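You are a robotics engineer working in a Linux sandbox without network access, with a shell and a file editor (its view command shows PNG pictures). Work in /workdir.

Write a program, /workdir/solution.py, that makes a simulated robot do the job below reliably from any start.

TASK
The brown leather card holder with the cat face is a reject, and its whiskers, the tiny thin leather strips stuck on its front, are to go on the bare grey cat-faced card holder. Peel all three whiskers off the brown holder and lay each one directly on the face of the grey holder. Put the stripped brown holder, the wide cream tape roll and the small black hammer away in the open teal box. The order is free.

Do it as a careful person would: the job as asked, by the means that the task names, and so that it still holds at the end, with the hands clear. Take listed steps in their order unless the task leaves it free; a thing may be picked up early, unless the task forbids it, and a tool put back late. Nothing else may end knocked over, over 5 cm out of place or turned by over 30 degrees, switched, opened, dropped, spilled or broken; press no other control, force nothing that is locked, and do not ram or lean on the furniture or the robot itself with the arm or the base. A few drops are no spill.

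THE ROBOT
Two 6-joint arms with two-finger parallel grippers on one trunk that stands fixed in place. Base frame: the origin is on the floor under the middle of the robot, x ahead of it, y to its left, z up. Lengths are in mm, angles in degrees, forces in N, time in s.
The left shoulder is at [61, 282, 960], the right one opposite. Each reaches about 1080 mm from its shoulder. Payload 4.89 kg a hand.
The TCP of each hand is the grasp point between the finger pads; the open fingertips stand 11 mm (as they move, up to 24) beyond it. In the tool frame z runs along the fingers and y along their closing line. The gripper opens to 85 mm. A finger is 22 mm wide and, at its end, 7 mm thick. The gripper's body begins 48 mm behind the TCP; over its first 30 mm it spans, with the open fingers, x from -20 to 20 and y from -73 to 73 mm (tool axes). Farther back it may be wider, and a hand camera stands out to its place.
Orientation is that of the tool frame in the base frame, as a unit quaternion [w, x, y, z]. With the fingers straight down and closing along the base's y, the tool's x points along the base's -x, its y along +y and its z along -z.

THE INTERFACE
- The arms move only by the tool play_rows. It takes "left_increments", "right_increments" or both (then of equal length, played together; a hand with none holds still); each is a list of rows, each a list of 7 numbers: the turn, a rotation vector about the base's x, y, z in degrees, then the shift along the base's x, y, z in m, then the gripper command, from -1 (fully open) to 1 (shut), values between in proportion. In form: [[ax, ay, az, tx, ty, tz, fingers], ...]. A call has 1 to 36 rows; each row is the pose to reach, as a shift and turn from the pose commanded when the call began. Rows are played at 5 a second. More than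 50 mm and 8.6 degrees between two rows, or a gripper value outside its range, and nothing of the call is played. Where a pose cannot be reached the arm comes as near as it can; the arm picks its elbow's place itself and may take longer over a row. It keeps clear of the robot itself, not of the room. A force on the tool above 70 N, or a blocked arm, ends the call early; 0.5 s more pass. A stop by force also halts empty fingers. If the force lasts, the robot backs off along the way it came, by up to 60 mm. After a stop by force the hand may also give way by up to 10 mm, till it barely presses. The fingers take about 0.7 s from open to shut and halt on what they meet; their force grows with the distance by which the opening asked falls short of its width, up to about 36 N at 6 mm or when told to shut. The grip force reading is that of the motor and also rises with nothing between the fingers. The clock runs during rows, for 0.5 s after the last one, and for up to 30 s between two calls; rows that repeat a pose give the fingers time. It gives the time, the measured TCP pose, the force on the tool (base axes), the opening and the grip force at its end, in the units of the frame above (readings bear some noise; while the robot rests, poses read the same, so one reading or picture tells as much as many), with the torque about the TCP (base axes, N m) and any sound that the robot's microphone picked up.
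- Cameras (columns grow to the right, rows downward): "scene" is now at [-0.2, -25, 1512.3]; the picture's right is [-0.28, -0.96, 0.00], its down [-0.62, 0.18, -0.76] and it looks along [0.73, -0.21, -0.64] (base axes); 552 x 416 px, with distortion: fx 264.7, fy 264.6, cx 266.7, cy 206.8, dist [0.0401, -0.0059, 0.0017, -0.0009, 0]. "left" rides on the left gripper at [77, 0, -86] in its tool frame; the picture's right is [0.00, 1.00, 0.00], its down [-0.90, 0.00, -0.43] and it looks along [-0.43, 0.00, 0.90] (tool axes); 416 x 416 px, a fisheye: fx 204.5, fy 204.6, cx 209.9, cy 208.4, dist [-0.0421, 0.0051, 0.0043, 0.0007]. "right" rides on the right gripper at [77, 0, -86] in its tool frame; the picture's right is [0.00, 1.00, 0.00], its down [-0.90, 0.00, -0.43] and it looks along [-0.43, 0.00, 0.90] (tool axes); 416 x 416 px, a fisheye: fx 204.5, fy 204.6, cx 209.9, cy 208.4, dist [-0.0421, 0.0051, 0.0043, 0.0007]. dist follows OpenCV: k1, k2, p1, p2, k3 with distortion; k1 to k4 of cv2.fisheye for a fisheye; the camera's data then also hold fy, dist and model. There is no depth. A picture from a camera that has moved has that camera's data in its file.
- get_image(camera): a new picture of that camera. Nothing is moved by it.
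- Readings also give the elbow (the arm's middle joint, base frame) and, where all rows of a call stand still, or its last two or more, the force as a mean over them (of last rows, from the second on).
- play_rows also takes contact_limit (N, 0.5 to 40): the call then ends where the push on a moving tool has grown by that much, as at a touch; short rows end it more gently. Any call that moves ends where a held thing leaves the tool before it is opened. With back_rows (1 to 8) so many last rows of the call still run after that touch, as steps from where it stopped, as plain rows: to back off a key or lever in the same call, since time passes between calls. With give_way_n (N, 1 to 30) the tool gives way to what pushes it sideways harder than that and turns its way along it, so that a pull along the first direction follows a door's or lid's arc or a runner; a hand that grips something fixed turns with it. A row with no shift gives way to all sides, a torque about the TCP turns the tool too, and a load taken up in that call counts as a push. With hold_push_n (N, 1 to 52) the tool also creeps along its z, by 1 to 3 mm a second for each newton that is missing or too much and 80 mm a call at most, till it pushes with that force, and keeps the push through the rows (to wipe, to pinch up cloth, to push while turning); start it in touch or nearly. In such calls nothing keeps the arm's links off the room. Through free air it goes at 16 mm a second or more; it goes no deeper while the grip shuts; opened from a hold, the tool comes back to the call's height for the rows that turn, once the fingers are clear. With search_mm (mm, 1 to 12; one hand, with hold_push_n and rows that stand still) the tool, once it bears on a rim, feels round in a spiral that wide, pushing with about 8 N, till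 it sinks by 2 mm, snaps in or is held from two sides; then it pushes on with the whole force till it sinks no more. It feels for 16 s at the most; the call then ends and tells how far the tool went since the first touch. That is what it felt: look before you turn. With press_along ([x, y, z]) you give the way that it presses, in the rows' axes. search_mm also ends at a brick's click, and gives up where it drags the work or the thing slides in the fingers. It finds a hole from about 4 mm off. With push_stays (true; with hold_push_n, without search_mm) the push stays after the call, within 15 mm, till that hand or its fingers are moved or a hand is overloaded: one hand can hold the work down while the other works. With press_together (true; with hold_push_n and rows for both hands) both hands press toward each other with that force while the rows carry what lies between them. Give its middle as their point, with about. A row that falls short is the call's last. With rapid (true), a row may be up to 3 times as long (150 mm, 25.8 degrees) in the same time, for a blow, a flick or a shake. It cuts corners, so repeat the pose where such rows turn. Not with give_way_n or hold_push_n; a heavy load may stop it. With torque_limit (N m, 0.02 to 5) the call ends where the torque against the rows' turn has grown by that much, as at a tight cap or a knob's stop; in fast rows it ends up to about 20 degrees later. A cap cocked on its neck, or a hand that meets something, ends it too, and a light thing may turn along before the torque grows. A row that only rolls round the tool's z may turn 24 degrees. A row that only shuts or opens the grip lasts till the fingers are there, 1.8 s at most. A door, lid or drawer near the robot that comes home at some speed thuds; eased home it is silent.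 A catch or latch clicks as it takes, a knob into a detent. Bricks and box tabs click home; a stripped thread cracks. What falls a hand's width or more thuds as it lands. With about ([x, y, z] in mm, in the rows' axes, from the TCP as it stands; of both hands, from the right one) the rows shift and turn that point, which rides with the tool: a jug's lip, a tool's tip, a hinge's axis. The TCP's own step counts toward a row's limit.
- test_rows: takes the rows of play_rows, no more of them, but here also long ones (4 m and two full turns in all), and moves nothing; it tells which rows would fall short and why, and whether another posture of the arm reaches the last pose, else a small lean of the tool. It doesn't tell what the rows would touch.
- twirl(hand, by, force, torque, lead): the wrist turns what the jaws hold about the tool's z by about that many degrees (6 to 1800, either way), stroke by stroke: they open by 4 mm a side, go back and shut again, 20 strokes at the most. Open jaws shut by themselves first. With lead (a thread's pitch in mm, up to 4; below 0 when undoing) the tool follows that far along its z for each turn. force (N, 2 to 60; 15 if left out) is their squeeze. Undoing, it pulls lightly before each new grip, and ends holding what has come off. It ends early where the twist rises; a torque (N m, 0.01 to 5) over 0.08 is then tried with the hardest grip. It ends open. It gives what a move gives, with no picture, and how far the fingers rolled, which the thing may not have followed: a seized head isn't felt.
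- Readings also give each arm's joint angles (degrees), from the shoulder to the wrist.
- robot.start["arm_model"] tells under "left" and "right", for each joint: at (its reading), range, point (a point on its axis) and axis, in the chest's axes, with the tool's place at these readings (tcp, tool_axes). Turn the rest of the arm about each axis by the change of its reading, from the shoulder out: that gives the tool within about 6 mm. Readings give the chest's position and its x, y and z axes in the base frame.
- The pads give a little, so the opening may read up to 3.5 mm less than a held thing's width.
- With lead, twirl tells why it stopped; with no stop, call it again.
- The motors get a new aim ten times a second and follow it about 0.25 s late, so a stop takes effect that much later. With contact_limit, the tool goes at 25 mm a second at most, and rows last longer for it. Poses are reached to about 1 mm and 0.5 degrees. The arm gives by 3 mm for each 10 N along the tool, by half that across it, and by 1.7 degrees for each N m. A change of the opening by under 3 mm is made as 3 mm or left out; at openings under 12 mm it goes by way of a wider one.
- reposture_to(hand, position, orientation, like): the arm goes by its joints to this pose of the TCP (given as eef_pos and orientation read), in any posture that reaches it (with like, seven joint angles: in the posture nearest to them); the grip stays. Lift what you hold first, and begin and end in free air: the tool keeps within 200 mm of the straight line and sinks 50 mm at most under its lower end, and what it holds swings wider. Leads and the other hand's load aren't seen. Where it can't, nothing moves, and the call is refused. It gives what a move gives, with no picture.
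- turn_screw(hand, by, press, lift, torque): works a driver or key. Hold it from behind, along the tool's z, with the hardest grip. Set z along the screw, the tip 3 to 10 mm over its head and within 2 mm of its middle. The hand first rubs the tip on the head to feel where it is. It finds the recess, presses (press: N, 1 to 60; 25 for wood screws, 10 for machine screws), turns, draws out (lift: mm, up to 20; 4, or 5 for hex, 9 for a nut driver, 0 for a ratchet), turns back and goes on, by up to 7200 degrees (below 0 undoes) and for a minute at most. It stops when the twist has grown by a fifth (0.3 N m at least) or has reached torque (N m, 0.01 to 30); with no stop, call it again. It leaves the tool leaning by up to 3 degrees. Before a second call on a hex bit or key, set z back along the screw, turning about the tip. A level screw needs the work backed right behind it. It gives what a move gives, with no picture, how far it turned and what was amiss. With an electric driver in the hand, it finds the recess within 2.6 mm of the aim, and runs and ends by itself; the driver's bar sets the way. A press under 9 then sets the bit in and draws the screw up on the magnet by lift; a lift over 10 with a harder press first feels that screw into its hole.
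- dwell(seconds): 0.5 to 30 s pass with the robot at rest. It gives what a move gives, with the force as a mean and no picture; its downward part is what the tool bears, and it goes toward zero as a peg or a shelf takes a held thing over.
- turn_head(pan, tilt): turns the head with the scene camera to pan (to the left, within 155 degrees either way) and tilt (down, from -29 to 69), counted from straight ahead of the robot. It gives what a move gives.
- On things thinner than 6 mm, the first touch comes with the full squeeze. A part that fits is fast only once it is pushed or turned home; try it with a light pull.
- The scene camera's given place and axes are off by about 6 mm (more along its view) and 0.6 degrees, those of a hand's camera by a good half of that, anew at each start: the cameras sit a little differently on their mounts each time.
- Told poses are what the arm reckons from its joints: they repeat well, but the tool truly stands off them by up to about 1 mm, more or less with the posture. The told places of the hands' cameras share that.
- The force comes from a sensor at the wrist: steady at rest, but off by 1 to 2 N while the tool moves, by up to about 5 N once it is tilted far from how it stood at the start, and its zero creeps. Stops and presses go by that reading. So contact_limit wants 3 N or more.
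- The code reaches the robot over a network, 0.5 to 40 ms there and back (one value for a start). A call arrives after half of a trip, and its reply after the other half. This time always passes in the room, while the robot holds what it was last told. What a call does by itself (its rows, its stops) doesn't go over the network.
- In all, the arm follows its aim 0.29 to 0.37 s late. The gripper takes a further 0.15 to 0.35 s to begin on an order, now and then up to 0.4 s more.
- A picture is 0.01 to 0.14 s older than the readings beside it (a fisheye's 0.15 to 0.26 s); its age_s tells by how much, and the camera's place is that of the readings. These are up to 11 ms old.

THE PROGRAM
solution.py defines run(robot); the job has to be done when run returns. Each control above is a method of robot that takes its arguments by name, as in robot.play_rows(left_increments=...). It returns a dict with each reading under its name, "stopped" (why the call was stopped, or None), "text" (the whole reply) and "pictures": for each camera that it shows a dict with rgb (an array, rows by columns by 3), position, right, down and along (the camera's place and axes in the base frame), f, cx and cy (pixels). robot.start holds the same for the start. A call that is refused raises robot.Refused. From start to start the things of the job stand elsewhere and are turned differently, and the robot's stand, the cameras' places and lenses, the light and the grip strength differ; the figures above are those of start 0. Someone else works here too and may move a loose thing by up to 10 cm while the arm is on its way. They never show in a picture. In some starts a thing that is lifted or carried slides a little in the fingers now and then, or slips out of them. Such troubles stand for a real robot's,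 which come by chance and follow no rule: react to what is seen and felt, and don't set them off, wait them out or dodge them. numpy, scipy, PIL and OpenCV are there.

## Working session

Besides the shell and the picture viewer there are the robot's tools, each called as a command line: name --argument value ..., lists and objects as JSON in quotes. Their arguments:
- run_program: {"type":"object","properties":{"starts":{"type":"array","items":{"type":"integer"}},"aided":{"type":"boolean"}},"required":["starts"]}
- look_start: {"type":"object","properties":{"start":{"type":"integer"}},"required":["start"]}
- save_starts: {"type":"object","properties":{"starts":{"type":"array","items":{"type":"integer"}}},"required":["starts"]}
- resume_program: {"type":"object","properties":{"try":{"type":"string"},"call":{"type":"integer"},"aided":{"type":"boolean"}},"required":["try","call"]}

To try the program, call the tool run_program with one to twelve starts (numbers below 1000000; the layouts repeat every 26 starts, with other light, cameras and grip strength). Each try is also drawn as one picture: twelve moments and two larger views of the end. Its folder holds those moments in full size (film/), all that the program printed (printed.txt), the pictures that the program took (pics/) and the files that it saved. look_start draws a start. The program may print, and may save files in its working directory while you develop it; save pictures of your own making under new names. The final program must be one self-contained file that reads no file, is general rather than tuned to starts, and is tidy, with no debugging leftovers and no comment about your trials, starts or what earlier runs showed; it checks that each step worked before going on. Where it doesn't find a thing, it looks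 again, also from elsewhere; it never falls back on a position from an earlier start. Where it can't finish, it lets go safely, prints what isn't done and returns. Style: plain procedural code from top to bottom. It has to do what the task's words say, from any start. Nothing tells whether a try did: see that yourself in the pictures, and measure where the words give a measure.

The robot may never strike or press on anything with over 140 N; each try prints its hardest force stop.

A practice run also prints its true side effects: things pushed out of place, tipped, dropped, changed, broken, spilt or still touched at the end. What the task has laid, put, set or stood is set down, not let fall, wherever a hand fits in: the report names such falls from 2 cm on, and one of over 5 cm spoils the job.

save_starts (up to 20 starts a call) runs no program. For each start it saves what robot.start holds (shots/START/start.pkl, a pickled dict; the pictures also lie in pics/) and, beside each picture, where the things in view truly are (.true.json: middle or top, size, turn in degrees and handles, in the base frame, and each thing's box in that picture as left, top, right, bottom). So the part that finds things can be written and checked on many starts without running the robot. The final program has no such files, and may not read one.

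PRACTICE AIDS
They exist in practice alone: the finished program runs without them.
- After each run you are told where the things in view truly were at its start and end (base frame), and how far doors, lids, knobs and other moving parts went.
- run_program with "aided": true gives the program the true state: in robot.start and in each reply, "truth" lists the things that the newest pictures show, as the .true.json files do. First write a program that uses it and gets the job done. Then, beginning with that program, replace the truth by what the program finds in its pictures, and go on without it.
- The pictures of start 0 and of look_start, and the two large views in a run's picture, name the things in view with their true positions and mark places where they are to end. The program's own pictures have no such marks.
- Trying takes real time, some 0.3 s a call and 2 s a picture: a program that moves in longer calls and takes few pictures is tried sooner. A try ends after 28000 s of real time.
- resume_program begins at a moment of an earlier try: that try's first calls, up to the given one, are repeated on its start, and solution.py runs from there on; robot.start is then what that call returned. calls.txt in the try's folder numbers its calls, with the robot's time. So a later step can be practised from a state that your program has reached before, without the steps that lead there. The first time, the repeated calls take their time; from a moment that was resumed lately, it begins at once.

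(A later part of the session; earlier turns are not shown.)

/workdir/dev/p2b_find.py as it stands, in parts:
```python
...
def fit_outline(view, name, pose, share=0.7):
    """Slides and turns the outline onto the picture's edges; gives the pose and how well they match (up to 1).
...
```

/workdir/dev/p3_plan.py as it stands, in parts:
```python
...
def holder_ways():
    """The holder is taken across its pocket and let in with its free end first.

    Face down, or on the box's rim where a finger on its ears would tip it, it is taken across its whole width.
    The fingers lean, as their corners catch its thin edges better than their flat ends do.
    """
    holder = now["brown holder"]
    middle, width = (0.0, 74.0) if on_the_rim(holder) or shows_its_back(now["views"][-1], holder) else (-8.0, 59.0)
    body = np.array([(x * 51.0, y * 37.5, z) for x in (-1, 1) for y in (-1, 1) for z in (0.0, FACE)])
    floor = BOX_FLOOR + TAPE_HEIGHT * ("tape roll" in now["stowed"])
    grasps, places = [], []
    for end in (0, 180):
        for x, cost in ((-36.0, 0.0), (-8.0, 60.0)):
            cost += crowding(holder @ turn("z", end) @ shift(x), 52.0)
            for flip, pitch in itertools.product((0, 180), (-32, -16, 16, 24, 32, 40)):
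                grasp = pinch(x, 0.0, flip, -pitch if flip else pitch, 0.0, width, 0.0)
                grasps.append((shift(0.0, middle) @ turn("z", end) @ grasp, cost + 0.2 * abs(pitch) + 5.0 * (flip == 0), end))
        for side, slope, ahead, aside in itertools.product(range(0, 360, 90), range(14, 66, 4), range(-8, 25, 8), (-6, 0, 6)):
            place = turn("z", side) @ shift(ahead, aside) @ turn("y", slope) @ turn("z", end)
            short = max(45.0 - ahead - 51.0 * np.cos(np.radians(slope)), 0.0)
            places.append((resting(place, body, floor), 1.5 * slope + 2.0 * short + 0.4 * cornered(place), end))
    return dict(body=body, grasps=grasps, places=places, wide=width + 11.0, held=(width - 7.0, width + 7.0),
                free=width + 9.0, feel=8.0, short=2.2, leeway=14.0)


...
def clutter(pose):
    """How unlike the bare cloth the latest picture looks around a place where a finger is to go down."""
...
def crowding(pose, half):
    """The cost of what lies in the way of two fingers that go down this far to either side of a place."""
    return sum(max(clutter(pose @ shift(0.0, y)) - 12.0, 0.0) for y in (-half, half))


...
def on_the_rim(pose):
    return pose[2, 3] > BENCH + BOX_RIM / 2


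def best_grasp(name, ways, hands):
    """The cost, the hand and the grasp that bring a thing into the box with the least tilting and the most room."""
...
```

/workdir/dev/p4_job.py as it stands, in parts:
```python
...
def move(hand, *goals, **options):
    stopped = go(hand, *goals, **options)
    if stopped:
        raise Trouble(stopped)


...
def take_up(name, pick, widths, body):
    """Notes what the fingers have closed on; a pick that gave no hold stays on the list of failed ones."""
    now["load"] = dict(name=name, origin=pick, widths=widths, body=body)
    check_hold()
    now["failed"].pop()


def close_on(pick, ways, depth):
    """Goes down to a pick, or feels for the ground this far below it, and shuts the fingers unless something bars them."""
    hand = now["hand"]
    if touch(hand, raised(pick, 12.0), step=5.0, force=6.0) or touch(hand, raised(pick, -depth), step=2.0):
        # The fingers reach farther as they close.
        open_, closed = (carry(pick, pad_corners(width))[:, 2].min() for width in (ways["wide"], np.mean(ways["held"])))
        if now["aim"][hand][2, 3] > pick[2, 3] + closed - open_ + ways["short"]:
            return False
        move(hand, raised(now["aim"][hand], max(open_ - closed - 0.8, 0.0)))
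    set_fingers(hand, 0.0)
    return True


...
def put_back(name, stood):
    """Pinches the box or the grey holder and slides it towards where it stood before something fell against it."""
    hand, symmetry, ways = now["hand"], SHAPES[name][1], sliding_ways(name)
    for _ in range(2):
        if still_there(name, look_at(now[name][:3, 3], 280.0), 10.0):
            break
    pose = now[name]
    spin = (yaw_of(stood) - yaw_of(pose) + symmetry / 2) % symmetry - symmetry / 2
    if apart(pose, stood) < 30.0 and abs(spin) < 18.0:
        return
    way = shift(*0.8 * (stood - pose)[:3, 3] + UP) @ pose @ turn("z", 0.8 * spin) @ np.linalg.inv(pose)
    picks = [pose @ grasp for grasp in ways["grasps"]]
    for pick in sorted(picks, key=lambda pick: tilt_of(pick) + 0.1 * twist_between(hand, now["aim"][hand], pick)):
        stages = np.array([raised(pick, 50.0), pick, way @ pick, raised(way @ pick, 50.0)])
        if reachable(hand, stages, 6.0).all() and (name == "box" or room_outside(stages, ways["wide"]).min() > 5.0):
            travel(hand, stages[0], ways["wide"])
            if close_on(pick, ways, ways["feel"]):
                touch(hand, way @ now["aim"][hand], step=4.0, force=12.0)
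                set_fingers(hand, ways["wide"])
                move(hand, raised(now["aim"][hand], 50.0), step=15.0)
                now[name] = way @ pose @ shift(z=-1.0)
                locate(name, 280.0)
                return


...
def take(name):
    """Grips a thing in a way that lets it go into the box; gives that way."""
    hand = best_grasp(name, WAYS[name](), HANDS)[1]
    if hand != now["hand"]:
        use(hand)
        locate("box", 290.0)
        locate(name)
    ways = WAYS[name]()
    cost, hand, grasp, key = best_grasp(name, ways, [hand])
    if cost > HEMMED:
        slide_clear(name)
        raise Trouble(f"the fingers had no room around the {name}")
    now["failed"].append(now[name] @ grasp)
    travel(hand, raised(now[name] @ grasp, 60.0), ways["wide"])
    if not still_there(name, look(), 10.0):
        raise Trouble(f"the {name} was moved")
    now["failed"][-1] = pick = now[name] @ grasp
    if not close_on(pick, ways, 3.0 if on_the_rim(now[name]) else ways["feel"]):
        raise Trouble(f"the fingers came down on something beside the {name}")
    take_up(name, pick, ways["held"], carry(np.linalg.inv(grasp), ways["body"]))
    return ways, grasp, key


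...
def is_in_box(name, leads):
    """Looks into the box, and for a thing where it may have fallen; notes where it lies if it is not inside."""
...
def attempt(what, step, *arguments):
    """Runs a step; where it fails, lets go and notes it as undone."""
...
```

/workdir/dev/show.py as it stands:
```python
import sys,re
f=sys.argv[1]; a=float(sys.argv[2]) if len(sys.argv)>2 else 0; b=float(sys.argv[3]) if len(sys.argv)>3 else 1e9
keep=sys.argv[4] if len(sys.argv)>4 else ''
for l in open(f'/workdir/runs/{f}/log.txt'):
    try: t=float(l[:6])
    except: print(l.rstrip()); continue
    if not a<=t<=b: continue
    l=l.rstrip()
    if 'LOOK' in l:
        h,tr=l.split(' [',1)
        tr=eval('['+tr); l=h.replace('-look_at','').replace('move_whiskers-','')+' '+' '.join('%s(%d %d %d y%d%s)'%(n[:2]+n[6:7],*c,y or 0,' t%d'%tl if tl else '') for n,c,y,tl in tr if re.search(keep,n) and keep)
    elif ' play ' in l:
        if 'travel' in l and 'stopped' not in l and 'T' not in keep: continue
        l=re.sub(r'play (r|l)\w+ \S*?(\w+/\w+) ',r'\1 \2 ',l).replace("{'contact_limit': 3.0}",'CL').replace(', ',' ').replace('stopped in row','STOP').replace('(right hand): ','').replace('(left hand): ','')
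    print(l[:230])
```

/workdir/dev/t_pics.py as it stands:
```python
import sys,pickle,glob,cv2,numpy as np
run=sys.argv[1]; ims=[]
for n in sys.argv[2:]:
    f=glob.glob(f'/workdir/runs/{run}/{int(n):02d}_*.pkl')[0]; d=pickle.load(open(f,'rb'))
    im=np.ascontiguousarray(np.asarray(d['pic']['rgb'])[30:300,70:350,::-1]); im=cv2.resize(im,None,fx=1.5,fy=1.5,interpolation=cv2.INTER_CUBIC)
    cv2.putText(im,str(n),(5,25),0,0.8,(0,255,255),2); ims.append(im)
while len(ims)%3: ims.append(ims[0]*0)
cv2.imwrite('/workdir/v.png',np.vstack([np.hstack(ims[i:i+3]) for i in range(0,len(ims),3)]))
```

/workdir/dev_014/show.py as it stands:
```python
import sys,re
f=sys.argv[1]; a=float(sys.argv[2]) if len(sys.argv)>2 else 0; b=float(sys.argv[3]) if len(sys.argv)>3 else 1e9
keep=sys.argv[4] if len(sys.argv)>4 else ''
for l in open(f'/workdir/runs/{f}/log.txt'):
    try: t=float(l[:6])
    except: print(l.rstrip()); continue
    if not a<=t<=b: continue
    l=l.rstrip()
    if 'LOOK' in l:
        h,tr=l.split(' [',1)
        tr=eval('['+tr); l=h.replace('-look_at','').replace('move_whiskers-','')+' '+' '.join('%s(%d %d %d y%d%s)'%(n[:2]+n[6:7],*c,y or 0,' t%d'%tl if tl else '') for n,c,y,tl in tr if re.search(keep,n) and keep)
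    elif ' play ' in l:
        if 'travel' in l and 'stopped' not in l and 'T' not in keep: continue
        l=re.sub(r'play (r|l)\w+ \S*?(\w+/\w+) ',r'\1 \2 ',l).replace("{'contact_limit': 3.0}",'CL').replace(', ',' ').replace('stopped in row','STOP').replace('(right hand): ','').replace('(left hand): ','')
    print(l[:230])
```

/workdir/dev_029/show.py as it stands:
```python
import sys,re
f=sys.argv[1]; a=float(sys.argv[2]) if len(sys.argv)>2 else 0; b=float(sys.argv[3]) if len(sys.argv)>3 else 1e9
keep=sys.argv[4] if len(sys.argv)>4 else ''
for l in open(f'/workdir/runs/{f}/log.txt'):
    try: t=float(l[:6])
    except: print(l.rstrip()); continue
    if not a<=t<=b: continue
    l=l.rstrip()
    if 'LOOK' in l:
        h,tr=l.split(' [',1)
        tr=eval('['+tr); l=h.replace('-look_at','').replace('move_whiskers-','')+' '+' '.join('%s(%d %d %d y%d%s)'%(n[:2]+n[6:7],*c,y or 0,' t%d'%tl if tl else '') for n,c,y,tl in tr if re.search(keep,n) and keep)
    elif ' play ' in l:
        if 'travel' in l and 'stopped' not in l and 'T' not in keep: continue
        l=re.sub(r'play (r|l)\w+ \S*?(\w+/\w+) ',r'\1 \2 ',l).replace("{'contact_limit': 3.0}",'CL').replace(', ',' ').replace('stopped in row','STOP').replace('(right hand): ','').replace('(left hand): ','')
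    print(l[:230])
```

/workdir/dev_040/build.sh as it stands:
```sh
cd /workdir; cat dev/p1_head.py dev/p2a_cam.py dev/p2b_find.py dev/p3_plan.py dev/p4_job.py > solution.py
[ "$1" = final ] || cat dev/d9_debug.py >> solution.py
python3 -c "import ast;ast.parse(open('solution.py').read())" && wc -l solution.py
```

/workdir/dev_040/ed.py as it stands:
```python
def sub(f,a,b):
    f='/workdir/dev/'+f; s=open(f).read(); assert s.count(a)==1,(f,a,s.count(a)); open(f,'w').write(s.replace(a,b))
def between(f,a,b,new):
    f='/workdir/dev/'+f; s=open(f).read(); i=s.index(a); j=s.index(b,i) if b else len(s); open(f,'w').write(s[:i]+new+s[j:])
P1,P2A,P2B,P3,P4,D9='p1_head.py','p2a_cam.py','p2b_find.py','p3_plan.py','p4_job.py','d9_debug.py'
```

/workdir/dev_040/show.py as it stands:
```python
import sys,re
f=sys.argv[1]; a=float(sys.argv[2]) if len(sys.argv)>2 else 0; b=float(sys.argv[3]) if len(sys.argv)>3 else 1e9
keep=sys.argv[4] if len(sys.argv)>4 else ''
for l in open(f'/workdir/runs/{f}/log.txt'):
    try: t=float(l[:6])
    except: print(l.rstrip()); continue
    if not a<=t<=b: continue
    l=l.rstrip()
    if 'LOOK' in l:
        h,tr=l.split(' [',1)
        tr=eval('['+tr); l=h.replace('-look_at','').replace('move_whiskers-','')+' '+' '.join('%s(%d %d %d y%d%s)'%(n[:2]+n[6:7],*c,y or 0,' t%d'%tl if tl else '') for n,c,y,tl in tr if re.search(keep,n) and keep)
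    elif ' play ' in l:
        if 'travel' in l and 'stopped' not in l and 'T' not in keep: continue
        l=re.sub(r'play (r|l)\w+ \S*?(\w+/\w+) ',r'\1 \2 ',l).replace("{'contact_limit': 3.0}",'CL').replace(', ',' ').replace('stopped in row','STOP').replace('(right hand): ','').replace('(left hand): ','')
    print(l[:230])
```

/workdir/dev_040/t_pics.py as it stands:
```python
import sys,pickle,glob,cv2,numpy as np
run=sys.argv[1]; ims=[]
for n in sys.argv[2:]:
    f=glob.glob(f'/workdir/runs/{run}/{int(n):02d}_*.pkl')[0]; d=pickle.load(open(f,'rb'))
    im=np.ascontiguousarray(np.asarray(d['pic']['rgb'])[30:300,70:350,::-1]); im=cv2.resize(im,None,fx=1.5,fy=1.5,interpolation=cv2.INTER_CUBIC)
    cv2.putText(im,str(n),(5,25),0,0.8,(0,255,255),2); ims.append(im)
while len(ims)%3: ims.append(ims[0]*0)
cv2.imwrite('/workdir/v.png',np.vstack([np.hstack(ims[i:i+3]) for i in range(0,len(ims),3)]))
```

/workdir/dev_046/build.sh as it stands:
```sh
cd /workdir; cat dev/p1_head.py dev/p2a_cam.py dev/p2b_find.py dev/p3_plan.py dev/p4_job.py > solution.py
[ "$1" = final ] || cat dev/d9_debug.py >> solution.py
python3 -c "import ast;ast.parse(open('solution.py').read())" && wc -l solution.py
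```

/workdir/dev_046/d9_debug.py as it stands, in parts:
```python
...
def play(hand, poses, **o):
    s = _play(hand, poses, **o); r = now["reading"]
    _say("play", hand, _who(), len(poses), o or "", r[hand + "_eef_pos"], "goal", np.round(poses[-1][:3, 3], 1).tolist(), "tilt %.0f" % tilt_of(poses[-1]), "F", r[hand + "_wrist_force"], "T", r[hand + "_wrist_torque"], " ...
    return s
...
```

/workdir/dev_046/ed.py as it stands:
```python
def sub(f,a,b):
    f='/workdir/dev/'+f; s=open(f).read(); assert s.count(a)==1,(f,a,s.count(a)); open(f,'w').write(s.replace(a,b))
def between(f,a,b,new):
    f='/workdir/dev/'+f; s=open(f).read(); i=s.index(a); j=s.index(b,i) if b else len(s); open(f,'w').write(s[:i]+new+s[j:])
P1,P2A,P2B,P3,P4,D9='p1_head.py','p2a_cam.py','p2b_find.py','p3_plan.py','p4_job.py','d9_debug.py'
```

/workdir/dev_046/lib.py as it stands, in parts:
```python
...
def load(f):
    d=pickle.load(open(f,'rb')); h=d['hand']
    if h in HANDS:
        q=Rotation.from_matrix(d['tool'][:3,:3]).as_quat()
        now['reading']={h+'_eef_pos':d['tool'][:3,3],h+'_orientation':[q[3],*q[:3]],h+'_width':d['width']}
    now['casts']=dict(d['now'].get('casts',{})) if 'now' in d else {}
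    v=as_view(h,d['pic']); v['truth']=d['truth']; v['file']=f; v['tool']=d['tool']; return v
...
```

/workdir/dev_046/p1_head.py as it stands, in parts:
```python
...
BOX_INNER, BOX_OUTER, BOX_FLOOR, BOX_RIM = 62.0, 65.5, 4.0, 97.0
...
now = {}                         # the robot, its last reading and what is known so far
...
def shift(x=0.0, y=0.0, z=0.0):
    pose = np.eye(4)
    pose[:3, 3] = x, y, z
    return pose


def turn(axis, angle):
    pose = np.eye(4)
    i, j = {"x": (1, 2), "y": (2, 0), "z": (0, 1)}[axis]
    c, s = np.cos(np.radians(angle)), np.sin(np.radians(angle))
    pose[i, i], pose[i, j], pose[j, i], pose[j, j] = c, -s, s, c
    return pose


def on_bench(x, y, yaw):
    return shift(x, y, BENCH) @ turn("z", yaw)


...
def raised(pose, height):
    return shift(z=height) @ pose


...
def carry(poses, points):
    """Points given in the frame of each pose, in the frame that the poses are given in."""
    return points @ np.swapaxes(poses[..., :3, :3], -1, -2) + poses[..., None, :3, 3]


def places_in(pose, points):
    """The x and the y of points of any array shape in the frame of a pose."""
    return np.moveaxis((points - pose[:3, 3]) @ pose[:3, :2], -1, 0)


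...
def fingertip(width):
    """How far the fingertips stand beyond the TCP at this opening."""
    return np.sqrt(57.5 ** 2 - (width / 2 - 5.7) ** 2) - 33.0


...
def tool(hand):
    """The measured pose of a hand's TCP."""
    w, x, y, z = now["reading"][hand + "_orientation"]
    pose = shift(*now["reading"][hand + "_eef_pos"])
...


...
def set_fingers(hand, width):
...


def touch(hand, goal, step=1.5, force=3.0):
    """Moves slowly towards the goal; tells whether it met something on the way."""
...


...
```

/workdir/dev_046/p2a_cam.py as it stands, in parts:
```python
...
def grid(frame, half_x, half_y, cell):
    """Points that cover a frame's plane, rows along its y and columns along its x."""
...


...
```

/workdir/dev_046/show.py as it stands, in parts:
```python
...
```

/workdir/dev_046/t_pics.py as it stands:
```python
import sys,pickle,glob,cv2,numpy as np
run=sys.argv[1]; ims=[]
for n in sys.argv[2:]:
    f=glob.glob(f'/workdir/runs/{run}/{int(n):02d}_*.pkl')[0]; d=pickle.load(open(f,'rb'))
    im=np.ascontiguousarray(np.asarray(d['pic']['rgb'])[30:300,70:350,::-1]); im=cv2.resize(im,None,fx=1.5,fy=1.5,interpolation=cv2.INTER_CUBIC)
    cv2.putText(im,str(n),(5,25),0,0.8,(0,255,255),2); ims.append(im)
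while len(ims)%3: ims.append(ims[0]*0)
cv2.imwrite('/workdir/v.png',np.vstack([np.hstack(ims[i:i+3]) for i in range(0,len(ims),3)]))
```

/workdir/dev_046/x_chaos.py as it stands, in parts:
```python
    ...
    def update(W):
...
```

View /workdir/v.png

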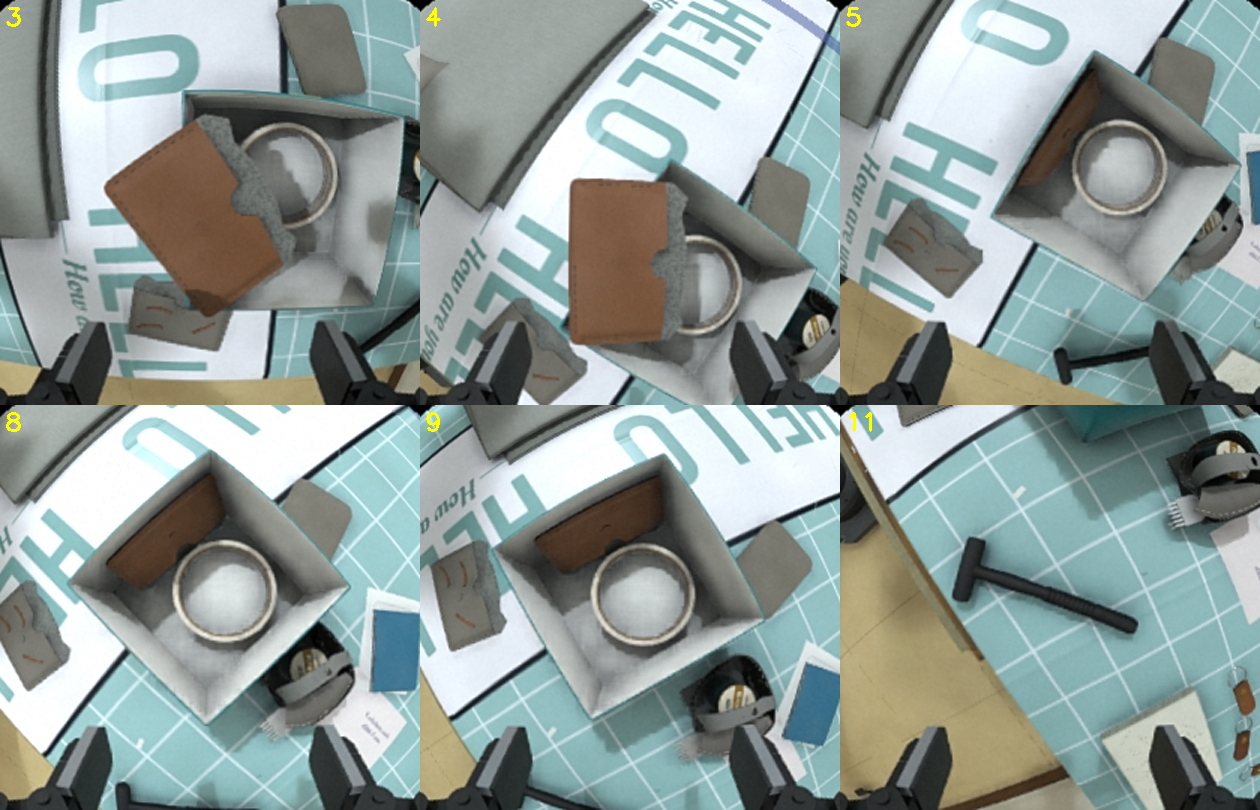

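```bash
cd /workdir; python3 - <<'E'
exec(open('dev/ed.py').read())
sub(P4,'''close_on(pick, ways, 3.0 if on_the_rim(now[name]) else ways["feel"])''','''close_on(pick, ways)''')
sub(P4,'''close_on(pick, ways, ways["feel"])''','''close_on(pick, ways)''')
sub(P4,'''def close_on(pick, ways, depth):
    """Goes down to a pick, or feels for the ground this far below it, and shuts the fingers unless something bars them."""
    hand = now["hand"]
    if touch(hand, raised(pick, 12.0), step=5.0, force=6.0) or touch(hand, raised(pick, -depth), step=2.0):''','''def close_on(pick, ways):
    """Goes down to a pick, or feels for the ground below it, and closes the fingers unless something bars them."""
    hand = now["hand"]
    if touch(hand, raised(pick, 12.0), step=5.0, force=6.0) or touch(hand, raised(pick, -ways["feel"]), step=2.0):''')
sub(P4,'''        move(hand, raised(now["aim"][hand], max(open_ - closed - 0.8, 0.0)))
    set_fingers(hand, 0.0)
''','''        move(hand, raised(now["aim"][hand], max(open_ - closed - 0.8, 0.0)))
    set_fingers(hand, max(ways["held"][0] - 7.0, 0.0))
''')
sub(D9,'''"w", r[hand + "_width"], (s''','''"w", r[hand + "_width"], "g", r[hand + "_grip_force"], (s''')
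E
sh dev/build.sh && python3 dev/mk_resume.py 043_start69 37 "['tape roll']" <<'E'
leads=[now["brown holder"], on_bench(*tool(now["hand"])[:2, 3], 0.0)]
print(is_in_box("brown holder", leads), now["brown holder"][:3, 3])
attempt("holder", put_away, "brown holder")
print(now["undone"])
E
```

```text
1660 solution.py
```

resume_program --try "043_start69" --call 123

```text
start 69: the program ran to its end; ended at 317 s after 30 calls; force stops 0; side effects: none; picture: runs/049_start69/film.png
truly, at the start (base frame, mm): cat card holder middle [650.0, 57.0, 753.0], turned -59.0 degrees; brown cat holder middle [538.0, 185.0, 753.0], turned -45.0 degrees; double-sided tape roll middle [703.0, 214.0, 762.0], turned -45.0 degrees; small hammer middle [818.0, -136.0, 758.0], turned -5.0 degrees; folded faux leather middle [626.0, 444.0, 758.0], its own corners [[494.0, 364.0, 761.0], [376.0, 470.0, 754.0], [593.0, 687.0, 755.0], [590.0, 689.0, 761.0]], 59% lying open; folded leather liner sheet middle [614.0, 449.0, 759.0], its own corners [[375.0, 475.0, 758.0], [377.0, 471.0, 757.0], [593.0, 687.0, 757.0], [591.0, 689.0, 759.0]], 52% lying open; faux leather sheet middle [624.0, 448.0, 753.0], its own corners [[391.0, 479.0, 753.0], [651.0, 207.0, 753.0], [858.0, 422.0, 753.0], [596.0, 684.0, 753.0]], 100% lying open; faux leather sheet middle [625.0, 447.0, 751.0], its own corners [[392.0, 480.0, 751.0], [651.0, 203.0, 751.0], [859.0, 420.0, 751.0], [596.0, 684.0, 751.0]], 100% lying open; leather offcut middle [431.0, 320.0, 751.0], turned -45.0 degrees
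truly, at the end (base frame, mm): cat card holder middle [650.0, 57.0, 753.0], turned -59.0 degrees; brown cat holder middle [801.0, 118.0, 776.0], turned -136.0 degrees; double-sided tape roll middle [824.0, 95.0, 763.0], turned -77.0 degrees; small hammer middle [818.0, -136.0, 758.0], turned -5.0 degrees; gift box middle [810.0, 96.0, 798.0], turned -45.0 degrees; table drawer middle [704.0, 36.0, 651.0], slid to 0.0 (shut 0.0, open 280.0); thread spool middle [922.0, 27.0, 774.0], turned -77.0 degrees; six-prong pricking iron middle [925.0, -11.0, 768.0], turned 41.0 degrees; leather thread caddy middle [928.0, 17.0, 781.0], turned -45.0 degrees; leather patch middle [926.0, 153.0, 756.0], turned -30.0 degrees; leather offcut middle [416.0, 291.0, 752.0], turned -45.0 degrees; leather offcut middle [428.0, 309.0, 752.0], turned -45.0 degrees; leather offcut middle [431.0, 320.0, 751.0], turned -45.0 degrees; leather sliver middle [383.0, 250.0, 750.0], turned -45.0 degrees; leather sliver middle [378.0, 257.0, 751.0], turned -45.0 degrees; leather sliver middle [378.0, 258.0, 750.0], turned -45.0 degrees
truly, parts that move: table drawer slides from 0 (shut) to 280 (open) mm: 0 at the start, 0 to 0 on the way, 0 at the end
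False [764.04982668 126.53962154 847.        ]
Trying again: the brown holder is not between the fingers
{}
end 317 s
```

```bash
cd /workdir; python3 dev/show.py 049_start69 270 300 | cut -c1-190 | head -20; cat > dev/t_rim3.py <<'E'
exec(open('dev/lib.py').read())
V=[]
for f in sorted(glob.glob('runs/049_start69/0[1-4]_*.pkl'))+sorted(glob.glob('runs/043_start69/4[1234]_*.pkl')):
    d=pickle.load(open(f,'rb')); now['mount']=d['now']['mount']; now['load']=None; V.append(load(f)); now['box']=d['now']['box']
p=shift(764.5,126.5,847)@turn('z',-102)
res=[]
for dz in (-3,0,3,6):
  for tx in range(-15,16,5):
    for ty in range(-12,13,4):
        q=raised(p,dz)@turn('x',tx)@turn('y',ty)
        res.append((round(float(np.mean([fit_outline(v,"brown holder's pocket",q)[1] for v in V[:6:1]])),3),dz,tx,ty))
print(sorted(res)[::-1][:8])
print(np.round(carry(np.linalg.inv(now['box'])@p,np.array([(50,-36.5,0),(50,27,0),(-50,27,0),(-50,-36.5,0),(0,0,0.)]))))
E
python3 dev/t_rim3.py; ls runs/049_start69/film
```

```text
 270.3 LOOK 02_is_in_box-follow 
 270.3   spot brown holder (764.0 126.5 847.0 y-102) 0.85
 272.3 LOOK 03_put_away-locate-follow 
 272.3   spot brown holder (764.3 126.5 847.0 y-102) 0.86
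 277.1 LOOK 04_put_away-take 
 277.1   spot brown holder (764.8 126.6 847.0 y-103) 0.93
 277.1   still brown holder (764.3 126.5 847.0 y-102) (764.8 126.6 847.0 y-103) 0.59 True
 280.2 r close_on/touch 10 {'contact_limit': 6.0} [756.9 91.8 877.4] goal [756.7 91.7 877.4] tilt 24 F [0.5 -1.1 -1.0] T [0.22 0.04 0.06] w 85.2 g 0.0
 282.9 r close_on/touch 11 CL [756.5 91.7 861.8] goal [756.7 91.7 857.4] tilt 24 F [-0.3 0.6 -0.2] T [-0.01 -0.03 -0.01] w 85.2 g 0.0 STOP 11 the force on the tool change
 283.7 r take/close_on 1  [756.4 91.7 864.9] goal [756.5 91.7 864.7] tilt 24 F [0.2 -0.5 -0.9] T [0.13 0.01 0.0] w 85.2 g 0.0
 286.1 r close_on/set_fingers 6  [756.3 92.0 868.0] goal [756.5 91.7 864.7] tilt 24 F [-0.7 0.0 3.8] T [0.16 0.18 0.02] w 60.9 g 1.4
 286.1 TROUBLE the brown holder is not between the fingers
 288.0 r recover/set_fingers 6  [756.4 92.0 867.9] goal [756.5 91.7 864.7] tilt 24 F [-0.5 0.1 3.8] T [0.13 0.18 0.01] w 60.9 g 0.9
 290.6 r release/set_fingers 6  [756.3 92.0 867.6] goal [756.5 91.7 864.7] tilt 24 F [0.1 0.1 -0.8] T [0.04 -0.01 0.02] w 72.4 g 0.1
 291.8 r recover/recover 3  [756.4 91.6 919.9] goal [756.5 91.7 920.0] tilt 24 F [-0.2 -0.7 -1.6] T [0.2 -0.06 0.0] w 72.4 g 0.0
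 293.9 LOOK 05_put_away-is_in_box-locate-follow 
 293.9   spot box (811.8 93.8 750.0 y45) 0.95
 293.9   spot brown holder (801.6 121.4 847.0 y-135) 0.45
 296.2 LOOK 06_put_away-is_in_box-follow 
 296.2   spot brown holder (790.4 133.7 847.0 y45) 0.00
[(0.943, 3, -10, 8), (0.942, 0, -10, 4), (0.938, 3, -10, 4), (0.93, 3, -15, 8), (0.929, 6, -10, 8), (0.924, 3, -5, 4), (0.924, 0, -5, 4), (0.923, 0, -10, 0)]
[[-66.  55.  97.]
 [-32.   1.  97.]
 [ 52.  56.  97.]
 [ 17. 109.  97.]
 [ -5.  51.  97.]]
00_264s.png
01_264s.png
02_280s.png
03_280s.png
04_280s.png
05_296s.png
06_296s.png
07_315s.png
08_315s.png
09_315s.png
10_317s.png
11_317s.png
```

```bash
cd /workdir; python3 - <<'E'
exec(open('dev/ed.py').read())
sub(P3,'''    return sum(max(clutter(pose @ shift(0.0, y)) - 12.0, 0.0) for y in (-half, half))
''','''    places = [pose @ shift(0.0, y) for y in (-half, half)]
    if on_the_rim(pose):
        outwards = np.abs(places_in(now["box"], np.array([grid(place, 14, 14, 2.0) for place in places]))).max(0)
        return 2000.0 * np.mean((outwards > BOX_INNER) & (outwards < BOX_OUTER))
    return sum(max(clutter(place) - 12.0, 0.0) for place in places)
''')
E
sh dev/build.sh && python3 dev/mk_resume.py 043_start69 37 "['tape roll']" <<'E'
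leads=[now["brown holder"], on_bench(*tool(now["hand"])[:2, 3], 0.0)]
print(is_in_box("brown holder", leads), now["brown holder"][:3, 3])
attempt("holder", put_away, "brown holder")
print(now["undone"])
E
```

```text
1664 solution.py
```

resume_program --try "043_start69" --call 123

```text
start 69: the program ran to its end; ended at 317 s after 30 calls; force stops 0; side effects: none; picture: runs/050_start69/film.png
truly, at the start (base frame, mm): cat card holder middle [650.0, 57.0, 753.0], turned -59.0 degrees; brown cat holder middle [538.0, 185.0, 753.0], turned -45.0 degrees; double-sided tape roll middle [703.0, 214.0, 762.0], turned -45.0 degrees; small hammer middle [818.0, -136.0, 758.0], turned -5.0 degrees; folded faux leather middle [626.0, 444.0, 758.0], its own corners [[494.0, 364.0, 761.0], [376.0, 470.0, 754.0], [593.0, 687.0, 755.0], [590.0, 689.0, 761.0]], 59% lying open; folded leather liner sheet middle [614.0, 449.0, 759.0], its own corners [[375.0, 475.0, 758.0], [377.0, 471.0, 757.0], [593.0, 687.0, 757.0], [591.0, 689.0, 759.0]], 52% lying open; faux leather sheet middle [624.0, 448.0, 753.0], its own corners [[391.0, 479.0, 753.0], [651.0, 207.0, 753.0], [858.0, 422.0, 753.0], [596.0, 684.0, 753.0]], 100% lying open; faux leather sheet middle [625.0, 447.0, 751.0], its own corners [[392.0, 480.0, 751.0], [651.0, 203.0, 751.0], [859.0, 420.0, 751.0], [596.0, 684.0, 751.0]], 100% lying open; leather offcut middle [431.0, 320.0, 751.0], turned -45.0 degrees
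truly, at the end (base frame, mm): cat card holder middle [650.0, 57.0, 753.0], turned -59.0 degrees; brown cat holder middle [802.0, 120.0, 776.0], turned -134.0 degrees; double-sided tape roll middle [825.0, 94.0, 763.0], turned -77.0 degrees; small hammer middle [818.0, -136.0, 758.0], turned -5.0 degrees; gift box middle [811.0, 96.0, 798.0], turned -45.0 degrees; table drawer middle [704.0, 36.0, 651.0], slid to 0.0 (shut 0.0, open 280.0); thread spool middle [922.0, 27.0, 774.0], turned -77.0 degrees; six-prong pricking iron middle [925.0, -11.0, 768.0], turned 41.0 degrees; leather thread caddy middle [928.0, 17.0, 781.0], turned -45.0 degrees; leather patch middle [926.0, 153.0, 756.0], turned -30.0 degrees; leather offcut middle [416.0, 291.0, 752.0], turned -45.0 degrees; leather offcut middle [428.0, 309.0, 752.0], turned -45.0 degrees; leather offcut middle [431.0, 320.0, 751.0], turned -45.0 degrees; leather sliver middle [383.0, 250.0, 750.0], turned -45.0 degrees; leather sliver middle [378.0, 257.0, 751.0], turned -45.0 degrees; leather sliver middle [378.0, 258.0, 750.0], turned -45.0 degrees
truly, parts that move: table drawer slides from 0 (shut) to 280 (open) mm: 0 at the start, 0 to 0 on the way, 0 at the end
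False [764.16346186 126.37090197 847.        ]
Trying again: the brown holder is not between the fingers
{}
end 317 s
```

```bash
cd /workdir; python3 dev/show.py 050_start69 276 290 | cut -c1-190 | head -20; cat > dev/t_rim4.py <<'E'
exec(open('dev/lib.py').read())
f=glob.glob('runs/050_start69/03_*.pkl')[0]; d=pickle.load(open(f,'rb')); now.update(d['now']); v=load(f)
now.update(views=[v],stowed=['tape roll'],failed=[],blocked=[],hand='right',stripped=True); now['brown holder']=shift(764.3,126.5,847)@turn('z',-102)
now['free place']=on_bench(538,185,-45)
for end in (0,180):
    for x in (-36,-22,-8): print(end,x,crowding(now['brown holder']@turn('z',end)@shift(x),52.))
w=holder_ways()
for e in (0,180):
  for lo,hi in ((-60,-20),(-20,20),(20,60)):
    ww=dict(w); ww['grasps']=[g for g in w['grasps'] if g[2]==e and lo<(g[0]@shift(z=fingertip(74)))[0,3]<hi]
    if ww['grasps']:
        try: print(e,lo,[round(best_grasp('brown holder',ww,[h])[0]) for h in ['right']])
        except Trouble as t: print(e,lo,t)
E
python3 dev/t_rim4.py
```

```text
 276.7 LOOK 04_put_away-take 
 276.7   spot brown holder (764.7 126.5 847.0 y-103) 0.93
 276.7   still brown holder (764.2 126.4 847.0 y-102) (764.7 126.5 847.0 y-103) 0.59 True
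 279.8 r close_on/touch 10 {'contact_limit': 6.0} [756.9 91.7 877.1] goal [756.6 91.6 877.4] tilt 24 F [0.0 0.3 -0.3] T [-0.01 -0.02 0.0] w 85.2 g 0.0
 282.7 r close_on/touch 11 CL [756.5 91.4 861.5] goal [756.6 91.6 857.4] tilt 24 F [0.0 -0.5 -0.8] T [0.11 0.06 0.05] w 85.2 g 0.0 STOP 11 the force on the tool change
 283.5 r take/close_on 1  [756.4 91.5 864.5] goal [756.5 91.4 864.4] tilt 24 F [0.0 -0.3 -1.5] T [0.14 -0.02 0.01] w 85.2 g 0.0
 285.9 r close_on/set_fingers 6  [756.4 91.8 867.8] goal [756.5 91.4 864.4] tilt 24 F [-0.6 -0.5 3.8] T [0.25 0.21 0.01] w 60.9 g 1.5
 285.9 TROUBLE the brown holder is not between the fingers
 287.7 r recover/set_fingers 6  [756.4 91.8 867.8] goal [756.5 91.4 864.4] tilt 24 F [-0.7 -0.7 4.1] T [0.25 0.19 0.02] w 60.9 g 1.0
0 -36 97.77777777777779
0 -22 0.0
0 -8 0.0
180 -36 62.22222222222222
180 -22 13.333333333333334
180 -8 0.0
0 -60 [193]
0 -20 [563]
180 -20 [155]
180 20 [111]
```

```bash
cd /workdir; python3 - <<'E'
exec(open('dev/ed.py').read())
sub(P3,'''        return 2000.0 * np.mean((outwards > BOX_INNER) & (outwards < BOX_OUTER))
''','''        return 30.0 * np.sqrt(np.sum((outwards > BOX_INNER) & (outwards < BOX_OUTER)))
''')
E
python3 dev/t_rim4.py | tail -4; sh dev/build.sh && python3 dev/mk_resume.py 043_start69 37 "['tape roll']" <<'E'
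leads=[now["brown holder"], on_bench(*tool(now["hand"])[:2, 3], 0.0)]
print(is_in_box("brown holder", leads), now["brown holder"][:3, 3])
attempt("holder", put_away, "brown holder")
print(now["undone"])
E
```

```text
0 -60 [236]
0 -20 [563]
180 -20 [155]
180 20 [162]
1664 solution.py
```

resume_program --try "043_start69" --call 123

```text
start 69: the program ran to its end; ended at 317 s after 30 calls; force stops 0; side effects: none; picture: runs/051_start69/film.png
truly, at the start (base frame, mm): cat card holder middle [650.0, 57.0, 753.0], turned -59.0 degrees; brown cat holder middle [538.0, 185.0, 753.0], turned -45.0 degrees; double-sided tape roll middle [703.0, 214.0, 762.0], turned -45.0 degrees; small hammer middle [818.0, -136.0, 758.0], turned -5.0 degrees; folded faux leather middle [626.0, 444.0, 758.0], its own corners [[494.0, 364.0, 761.0], [376.0, 470.0, 754.0], [593.0, 687.0, 755.0], [590.0, 689.0, 761.0]], 59% lying open; folded leather liner sheet middle [614.0, 449.0, 759.0], its own corners [[375.0, 475.0, 758.0], [377.0, 471.0, 757.0], [593.0, 687.0, 757.0], [591.0, 689.0, 759.0]], 52% lying open; faux leather sheet middle [624.0, 448.0, 753.0], its own corners [[391.0, 479.0, 753.0], [651.0, 207.0, 753.0], [858.0, 422.0, 753.0], [596.0, 684.0, 753.0]], 100% lying open; faux leather sheet middle [625.0, 447.0, 751.0], its own corners [[392.0, 480.0, 751.0], [651.0, 203.0, 751.0], [859.0, 420.0, 751.0], [596.0, 684.0, 751.0]], 100% lying open; leather offcut middle [431.0, 320.0, 751.0], turned -45.0 degrees
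truly, at the end (base frame, mm): crooked brown whisker middle [620.0, 72.0, 756.0], turned -44.0 degrees; cat card holder middle [650.0, 57.0, 753.0], turned -59.0 degrees; brown cat holder middle [792.0, 119.0, 776.0], turned -134.0 degrees; gift box top [803.0, 95.0, 754.0], turned -45.0 degrees; double-sided tape roll middle [816.0, 95.0, 763.0], turned -77.0 degrees; small hammer middle [818.0, -136.0, 758.0], turned -5.0 degrees; gift box middle [803.0, 95.0, 798.0], turned -45.0 degrees; table drawer middle [704.0, 36.0, 651.0], slid to 0.0 (shut 0.0, open 280.0); thread spool middle [922.0, 27.0, 774.0], turned -77.0 degrees; six-prong pricking iron middle [925.0, -11.0, 768.0], turned 41.0 degrees; leather thread caddy middle [928.0, 17.0, 781.0], turned -45.0 degrees; leather patch middle [926.0, 153.0, 756.0], turned -30.0 degrees; tape liner scrap middle [433.0, 289.0, 751.0], turned -44.0 degrees; order note middle [1005.0, -38.0, 751.0], its own corners [[941.0, -34.0, 750.0], [1023.0, -100.0, 750.0], [1069.0, -42.0, 750.0], [987.0, 24.0, 754.0]], 100% lying open; leather offcut middle [416.0, 291.0, 752.0], turned -45.0 degrees; pattern sheet middle [1031.0, 47.0, 750.0], its own corners [[988.0, 0.0, 752.0], [1062.0, -9.0, 750.0], [1074.0, 95.0, 750.0], [1000.0, 104.0, 750.0]], 100% lying open
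truly, parts that move: table drawer slides from 0 (shut) to 280 (open) mm: 0 at the start, 0 to 0 on the way, 0 at the end
False [764.20594946 126.43628304 847.        ]
Trying again: the brown holder is not between the fingers
{}
end 317 s
```

```bash
cd /workdir; python3 dev/show.py 051_start69 276 290 | cut -c1-190 | head -12; python3 - <<'E'
import cv2,glob,numpy as np
fs=sorted(glob.glob('/workdir/runs/051_start69/film/*.png')); print([f[-11:] for f in fs], cv2.imread(fs[0]).shape)
E
python3 dev/t_pics.py 051_start69 3 4 5
```

```text
 281.9 LOOK 04_put_away-take-locate-follow 
 281.9   spot box (802.5 94.7 750.0 y45) 0.78
 283.9 LOOK 05_put_away-take-locate-follow 
 283.9   spot brown holder (763.6 126.8 847.0 y-104) 0.89
 288.0 LOOK 06_put_away-take 
 288.0   spot brown holder (763.2 126.2 847.0 y-103) 0.94
 288.0   still brown holder (763.6 126.8 847.0 y-104) (763.2 126.2 847.0 y-103) 0.59 True
['00_264s.png', '01_264s.png', '02_278s.png', '03_278s.png', '04_278s.png', '05_294s.png', '06_294s.png', '07_311s.png', '08_311s.png', '09_311s.png', '10_317s.png', '11_317s.png'] (400, 640, 3)
```

View /workdir/v.png

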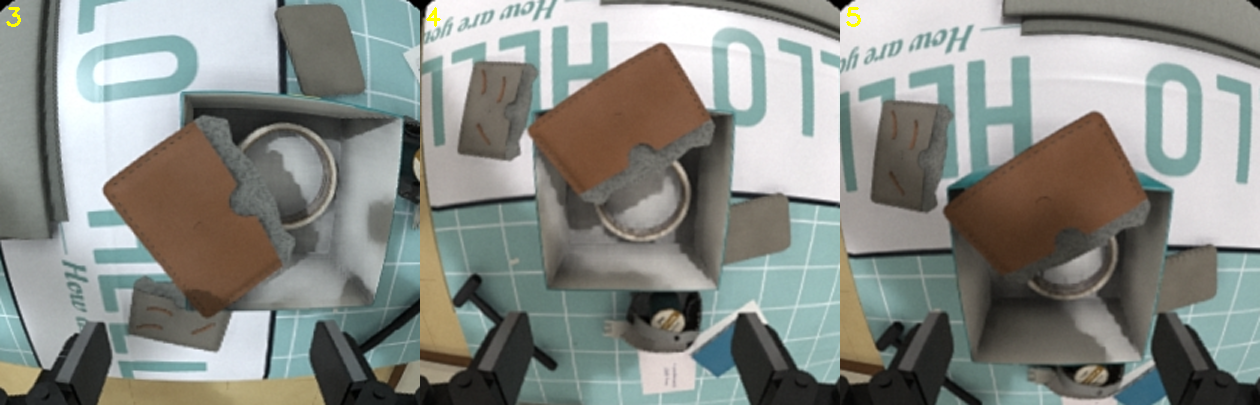

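```bash
cd /workdir; python3 dev/show.py 051_start69 288 306 | cut -c1-190 | head -12
```

```text
 288.0 LOOK 06_put_away-take 
 288.0   spot brown holder (763.2 126.2 847.0 y-103) 0.94
 288.0   still brown holder (763.6 126.8 847.0 y-104) (763.2 126.2 847.0 y-103) 0.59 True
 290.9 l close_on/touch 10 {'contact_limit': 6.0} [761.1 116.6 877.9] goal [760.9 116.3 877.7] tilt 32 F [0.9 -0.2 -0.2] T [0.01 0.12 0.09] w 85.2 g 0.0
 293.8 l close_on/touch 11 CL [761.0 116.0 857.8] goal [760.9 116.3 857.7] tilt 32 F [1.3 0.3 0.2] T [-0.06 0.16 0.1] w 85.2 g 0.1
 296.2 l close_on/set_fingers 6  [761.1 116.0 857.8] goal [760.9 116.3 857.7] tilt 32 F [1.1 0.4 -0.3] T [-0.04 0.15 0.1] w 60.4 g 0.1
 296.2 TROUBLE the brown holder is not between the fingers
 298.0 l recover/set_fingers 6  [761.1 116.0 857.7] goal [760.9 116.3 857.7] tilt 32 F [1.1 0.6 -0.1] T [-0.07 0.14 0.09] w 60.4 g 0.2
 300.2 l release/set_fingers 6  [761.1 116.0 857.7] goal [760.9 116.3 857.7] tilt 32 F [1.2 0.4 0.0] T [-0.06 0.15 0.1] w 71.2 g 0.1
 301.4 l recover/recover 3  [761.0 116.2 920.1] goal [760.9 116.3 920.0] tilt 32 F [1.0 0.6 -0.5] T [-0.07 0.14 0.06] w 71.2 g 0.1
 303.7 LOOK 07_put_away-is_in_box-locate-follow 
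 303.7   spot box (803.0 94.2 750.0 y45) 0.95
```

```bash
cd /workdir; python3 - <<'E'
exec(open('dev/ed.py').read())
sub(P3,'''free=width + 9.0, feel=8.0, short=2.2''','''free=width + 9.0, feel=17.0 if on_the_rim(holder) else 8.0, short=2.2''')
sub(P4,'''    take_up(name, pick, ways["held"], carry(np.linalg.inv(grasp), ways["body"]))
''','''    if on_the_rim(now[name]):
        # It may hang askew there, so the fingers went down past it as far as they could.
        pick = now["aim"][hand]
        grasp = np.linalg.inv(now[name]) @ pick
    take_up(name, pick, ways["held"], carry(np.linalg.inv(grasp), ways["body"]))
''')
E
sh dev/build.sh && python3 dev/mk_resume.py 043_start69 37 "['tape roll']" <<'E'
leads=[now["brown holder"], on_bench(*tool(now["hand"])[:2, 3], 0.0)]
print(is_in_box("brown holder", leads), now["brown holder"][:3, 3])
attempt("holder", put_away, "brown holder")
print(now["undone"])
E
```

```text
1668 solution.py
```

resume_program --try "043_start69" --call 123

```text
start 69: the program ran to its end; ended at 355 s after 46 calls; force stops 0; side effects: none; picture: runs/052_start69/film.png
truly, at the start (base frame, mm): cat card holder middle [650.0, 57.0, 753.0], turned -59.0 degrees; brown cat holder middle [538.0, 185.0, 753.0], turned -45.0 degrees; double-sided tape roll middle [703.0, 214.0, 762.0], turned -45.0 degrees; small hammer middle [818.0, -136.0, 758.0], turned -5.0 degrees; folded faux leather middle [626.0, 444.0, 758.0], its own corners [[494.0, 364.0, 761.0], [376.0, 470.0, 754.0], [593.0, 687.0, 755.0], [590.0, 689.0, 761.0]], 59% lying open; folded leather liner sheet middle [614.0, 449.0, 759.0], its own corners [[375.0, 475.0, 758.0], [377.0, 471.0, 757.0], [593.0, 687.0, 757.0], [591.0, 689.0, 759.0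]], 52% lying open; faux leather sheet middle [624.0, 448.0, 753.0], its own corners [[391.0, 479.0, 753.0], [651.0, 207.0, 753.0], [858.0, 422.0, 753.0], [596.0, 684.0, 753.0]], 100% lying open; faux leather sheet middle [625.0, 447.0, 751.0], its own corners [[392.0, 480.0, 751.0], [651.0, 203.0, 751.0], [859.0, 420.0, 751.0], [596.0, 684.0, 751.0]], 100% lying open; leather offcut middle [431.0, 320.0, 751.0], turned -45.0 degrees
truly, at the end (base frame, mm): crooked brown whisker middle [620.0, 72.0, 756.0], turned -44.0 degrees; cat card holder middle [650.0, 57.0, 753.0], turned -59.0 degrees; brown cat holder middle [811.0, 92.0, 776.0], turned -136.0 degrees; gift box top [803.0, 96.0, 754.0], turned -45.0 degrees; double-sided tape roll middle [816.0, 95.0, 763.0], turned -77.0 degrees; small hammer middle [818.0, -136.0, 758.0], turned -5.0 degrees; gift box middle [803.0, 96.0, 798.0], turned -45.0 degrees; table drawer middle [704.0, 36.0, 651.0], slid to 0.0 (shut 0.0, open 280.0); thread spool middle [922.0, 27.0, 774.0], turned -77.0 degrees; six-prong pricking iron middle [925.0, -11.0, 768.0], turned 41.0 degrees; leather thread caddy middle [928.0, 17.0, 781.0], turned -45.0 degrees; leather patch middle [926.0, 153.0, 756.0], turned -30.0 degrees; leather offcut middle [416.0, 291.0, 752.0], turned -45.0 degrees; leather offcut middle [428.0, 309.0, 752.0], turned -45.0 degrees; leather offcut middle [431.0, 320.0, 751.0], turned -45.0 degrees; leather sliver middle [378.0, 257.0, 751.0], turned -45.0 degrees
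truly, parts that move: table drawer slides from 0 (shut) to 280 (open) mm: 0 at the start, 0 to 0 on the way, 0 at the end
False [763.95878364 126.6170865  847.        ]
Trying again: the brown holder won't go into the box as it is held
{}
end 355 s
```

```bash
cd /workdir; python3 dev/show.py 052_start69 288 356 | cut -c1-200 | head -40
```

```text
 288.6 LOOK 06_put_away-take 
 288.6   spot brown holder (763.3 126.3 847.0 y-103) 0.94
 288.6   still brown holder (763.9 126.8 847.0 y-104) (763.3 126.3 847.0 y-103) 0.60 True
 291.7 l close_on/touch 10 {'contact_limit': 6.0} [760.9 116.2 877.7] goal [761.0 116.4 877.7] tilt 32 F [1.7 0.2 0.1] T [-0.06 0.24 0.15] w 85.2 g 0.2
 295.3 l close_on/touch 15 CL [761.0 116.3 848.3] goal [761.0 116.4 848.7] tilt 32 F [1.1 0.5 0.1] T [-0.09 0.15 0.1] w 85.2 g 0.0
 297.7 l close_on/set_fingers 6  [761.0 116.3 848.5] goal [761.0 116.4 848.7] tilt 32 F [1.0 0.6 0.4] T [-0.07 0.1 0.07] w 72.8 g 44.6
 301.1 l lower_into_box/bring 14  [539.1 174.5 875.0] goal [539.0 174.3 874.7] tilt 32 F [1.8 -0.5 -0.6] T [0.07 0.23 0.17] w 72.8 g 45.0
 301.1 TROUBLE the brown holder won't go into the box as it is held
 302.9 l recover/set_fingers 6  [539.1 174.5 875.0] goal [539.0 174.3 874.7] tilt 32 F [1.5 -0.6 -0.5] T [0.08 0.2 0.15] w 72.8 g 45.0
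 305.5 l recover/touch 8 CL [539.0 174.2 769.1] goal [539.0 174.3 749.7] tilt 32 F [1.6 -0.3 -0.1] T [0.02 0.19 0.14] w 72.8 g 45.4 STOP 3 the force on the tool changed
 307.7 l release/set_fingers 6  [539.0 174.2 769.1] goal [539.0 174.2 769.1] tilt 32 F [0.8 -0.1 -0.3] T [0.01 0.12 0.09] w 84.0 g 0.0
 309.7 l recover/recover 7  [538.5 174.5 920.1] goal [539.0 174.2 920.0] tilt 32 F [0.6 -0.1 -0.2] T [0.0 0.1 0.05] w 84.0 g 0.1
 312.6 LOOK 07_put_away-is_in_box-locate-follow 
 312.6   spot box (803.4 94.5 750.0 y45) 0.95
 312.6   spot brown holder (857.5 157.8 847.0 y149) 0.00
 315.7 LOOK 08_put_away-is_in_box-follow 
 315.7   spot brown holder (541.3 185.2 750.0 y-106) 0.94
 324.9 LOOK 09_put_away-take 
 324.9   still brown holder (541.3 185.2 750.0 y-106) (541.0 184.6 750.0 y-106) 0.95 True
 327.7 l close_on/touch 10 {'contact_limit': 6.0} [543.9 223.2 783.2] goal [543.5 222.8 784.1] tilt 24 F [-0.8 1.4 0.4] T [-0.16 -0.13 0.05] w 70.0 g 0.0
 330.2 l close_on/touch 11 CL [543.5 223.1 769.4] goal [543.5 222.8 764.1] tilt 24 F [-0.5 1.0 1.4] T [-0.12 -0.15 0.04] w 70.4 g 0.1 STOP 10 the force on the tool changed
 331.1 l take/close_on 1  [543.1 222.8 771.9] goal [543.5 223.1 771.2] tilt 24 F [-0.5 1.3 0.3] T [-0.17 -0.09 0.02] w 70.0 g 0.1
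 333.5 l close_on/set_fingers 6  [543.5 223.0 772.6] goal [543.5 223.1 771.2] tilt 24 F [-0.5 1.5 3.5] T [-0.16 -0.24 0.08] w 58.8 g 44.9
 336.9 l lower_into_box/bring 14  [821.2 113.9 950.2] goal [820.8 114.5 949.7] tilt 2 F [-0.2 0.5 0.1] T [-0.1 -0.04 -0.03] w 58.8 g 44.7
 336.9 LOOK 10_put_away-lower_into_box 
 336.9   glance box 0.94 0.47 d0.6 True
 340.9 l lower_into_box/touch 16 CL [821.0 114.1 887.3] goal [820.8 114.5 887.0] tilt 2 F [0.0 1.1 0.3] T [-0.16 -0.01 0.01] w 58.8 g 45.2
 344.7 l lower_into_box/touch 16 CL [821.3 113.9 825.1] goal [820.8 114.5 824.7] tilt 2 F [0.4 1.0 -0.3] T [-0.14 0.05 -0.01] w 58.8 g 45.0
 346.9 l release/set_fingers 6  [821.2 113.9 825.2] goal [820.8 114.5 824.7] tilt 2 F [0.2 0.9 0.0] T [-0.13 0.02 0.0] w 68.3 g 0.0
 349.3 l put_away/lower_into_box 9  [821.1 114.1 949.9] goal [820.8 114.5 949.7] tilt 2 F [-0.4 0.6 -0.6] T [-0.08 -0.07 -0.02] w 68.3 g 0.1
 350.8 LOOK 11_put_away-is_in_box-locate-follow 
 350.8   spot box (802.7 94.1 750.0 y44) 0.93
 352.5 LOOK 12_put_away-put_back 
 352.5   still box (802.7 94.1 750.0 y44) (802.6 94.3 750.0 y45) 0.96 True
 354.6 LOOK 13_put_away-put_back 
 354.6   still grey holder (650.2 56.1 750.0 y-59) (649.1 56.0 750.0 y-59) 0.94 True
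```

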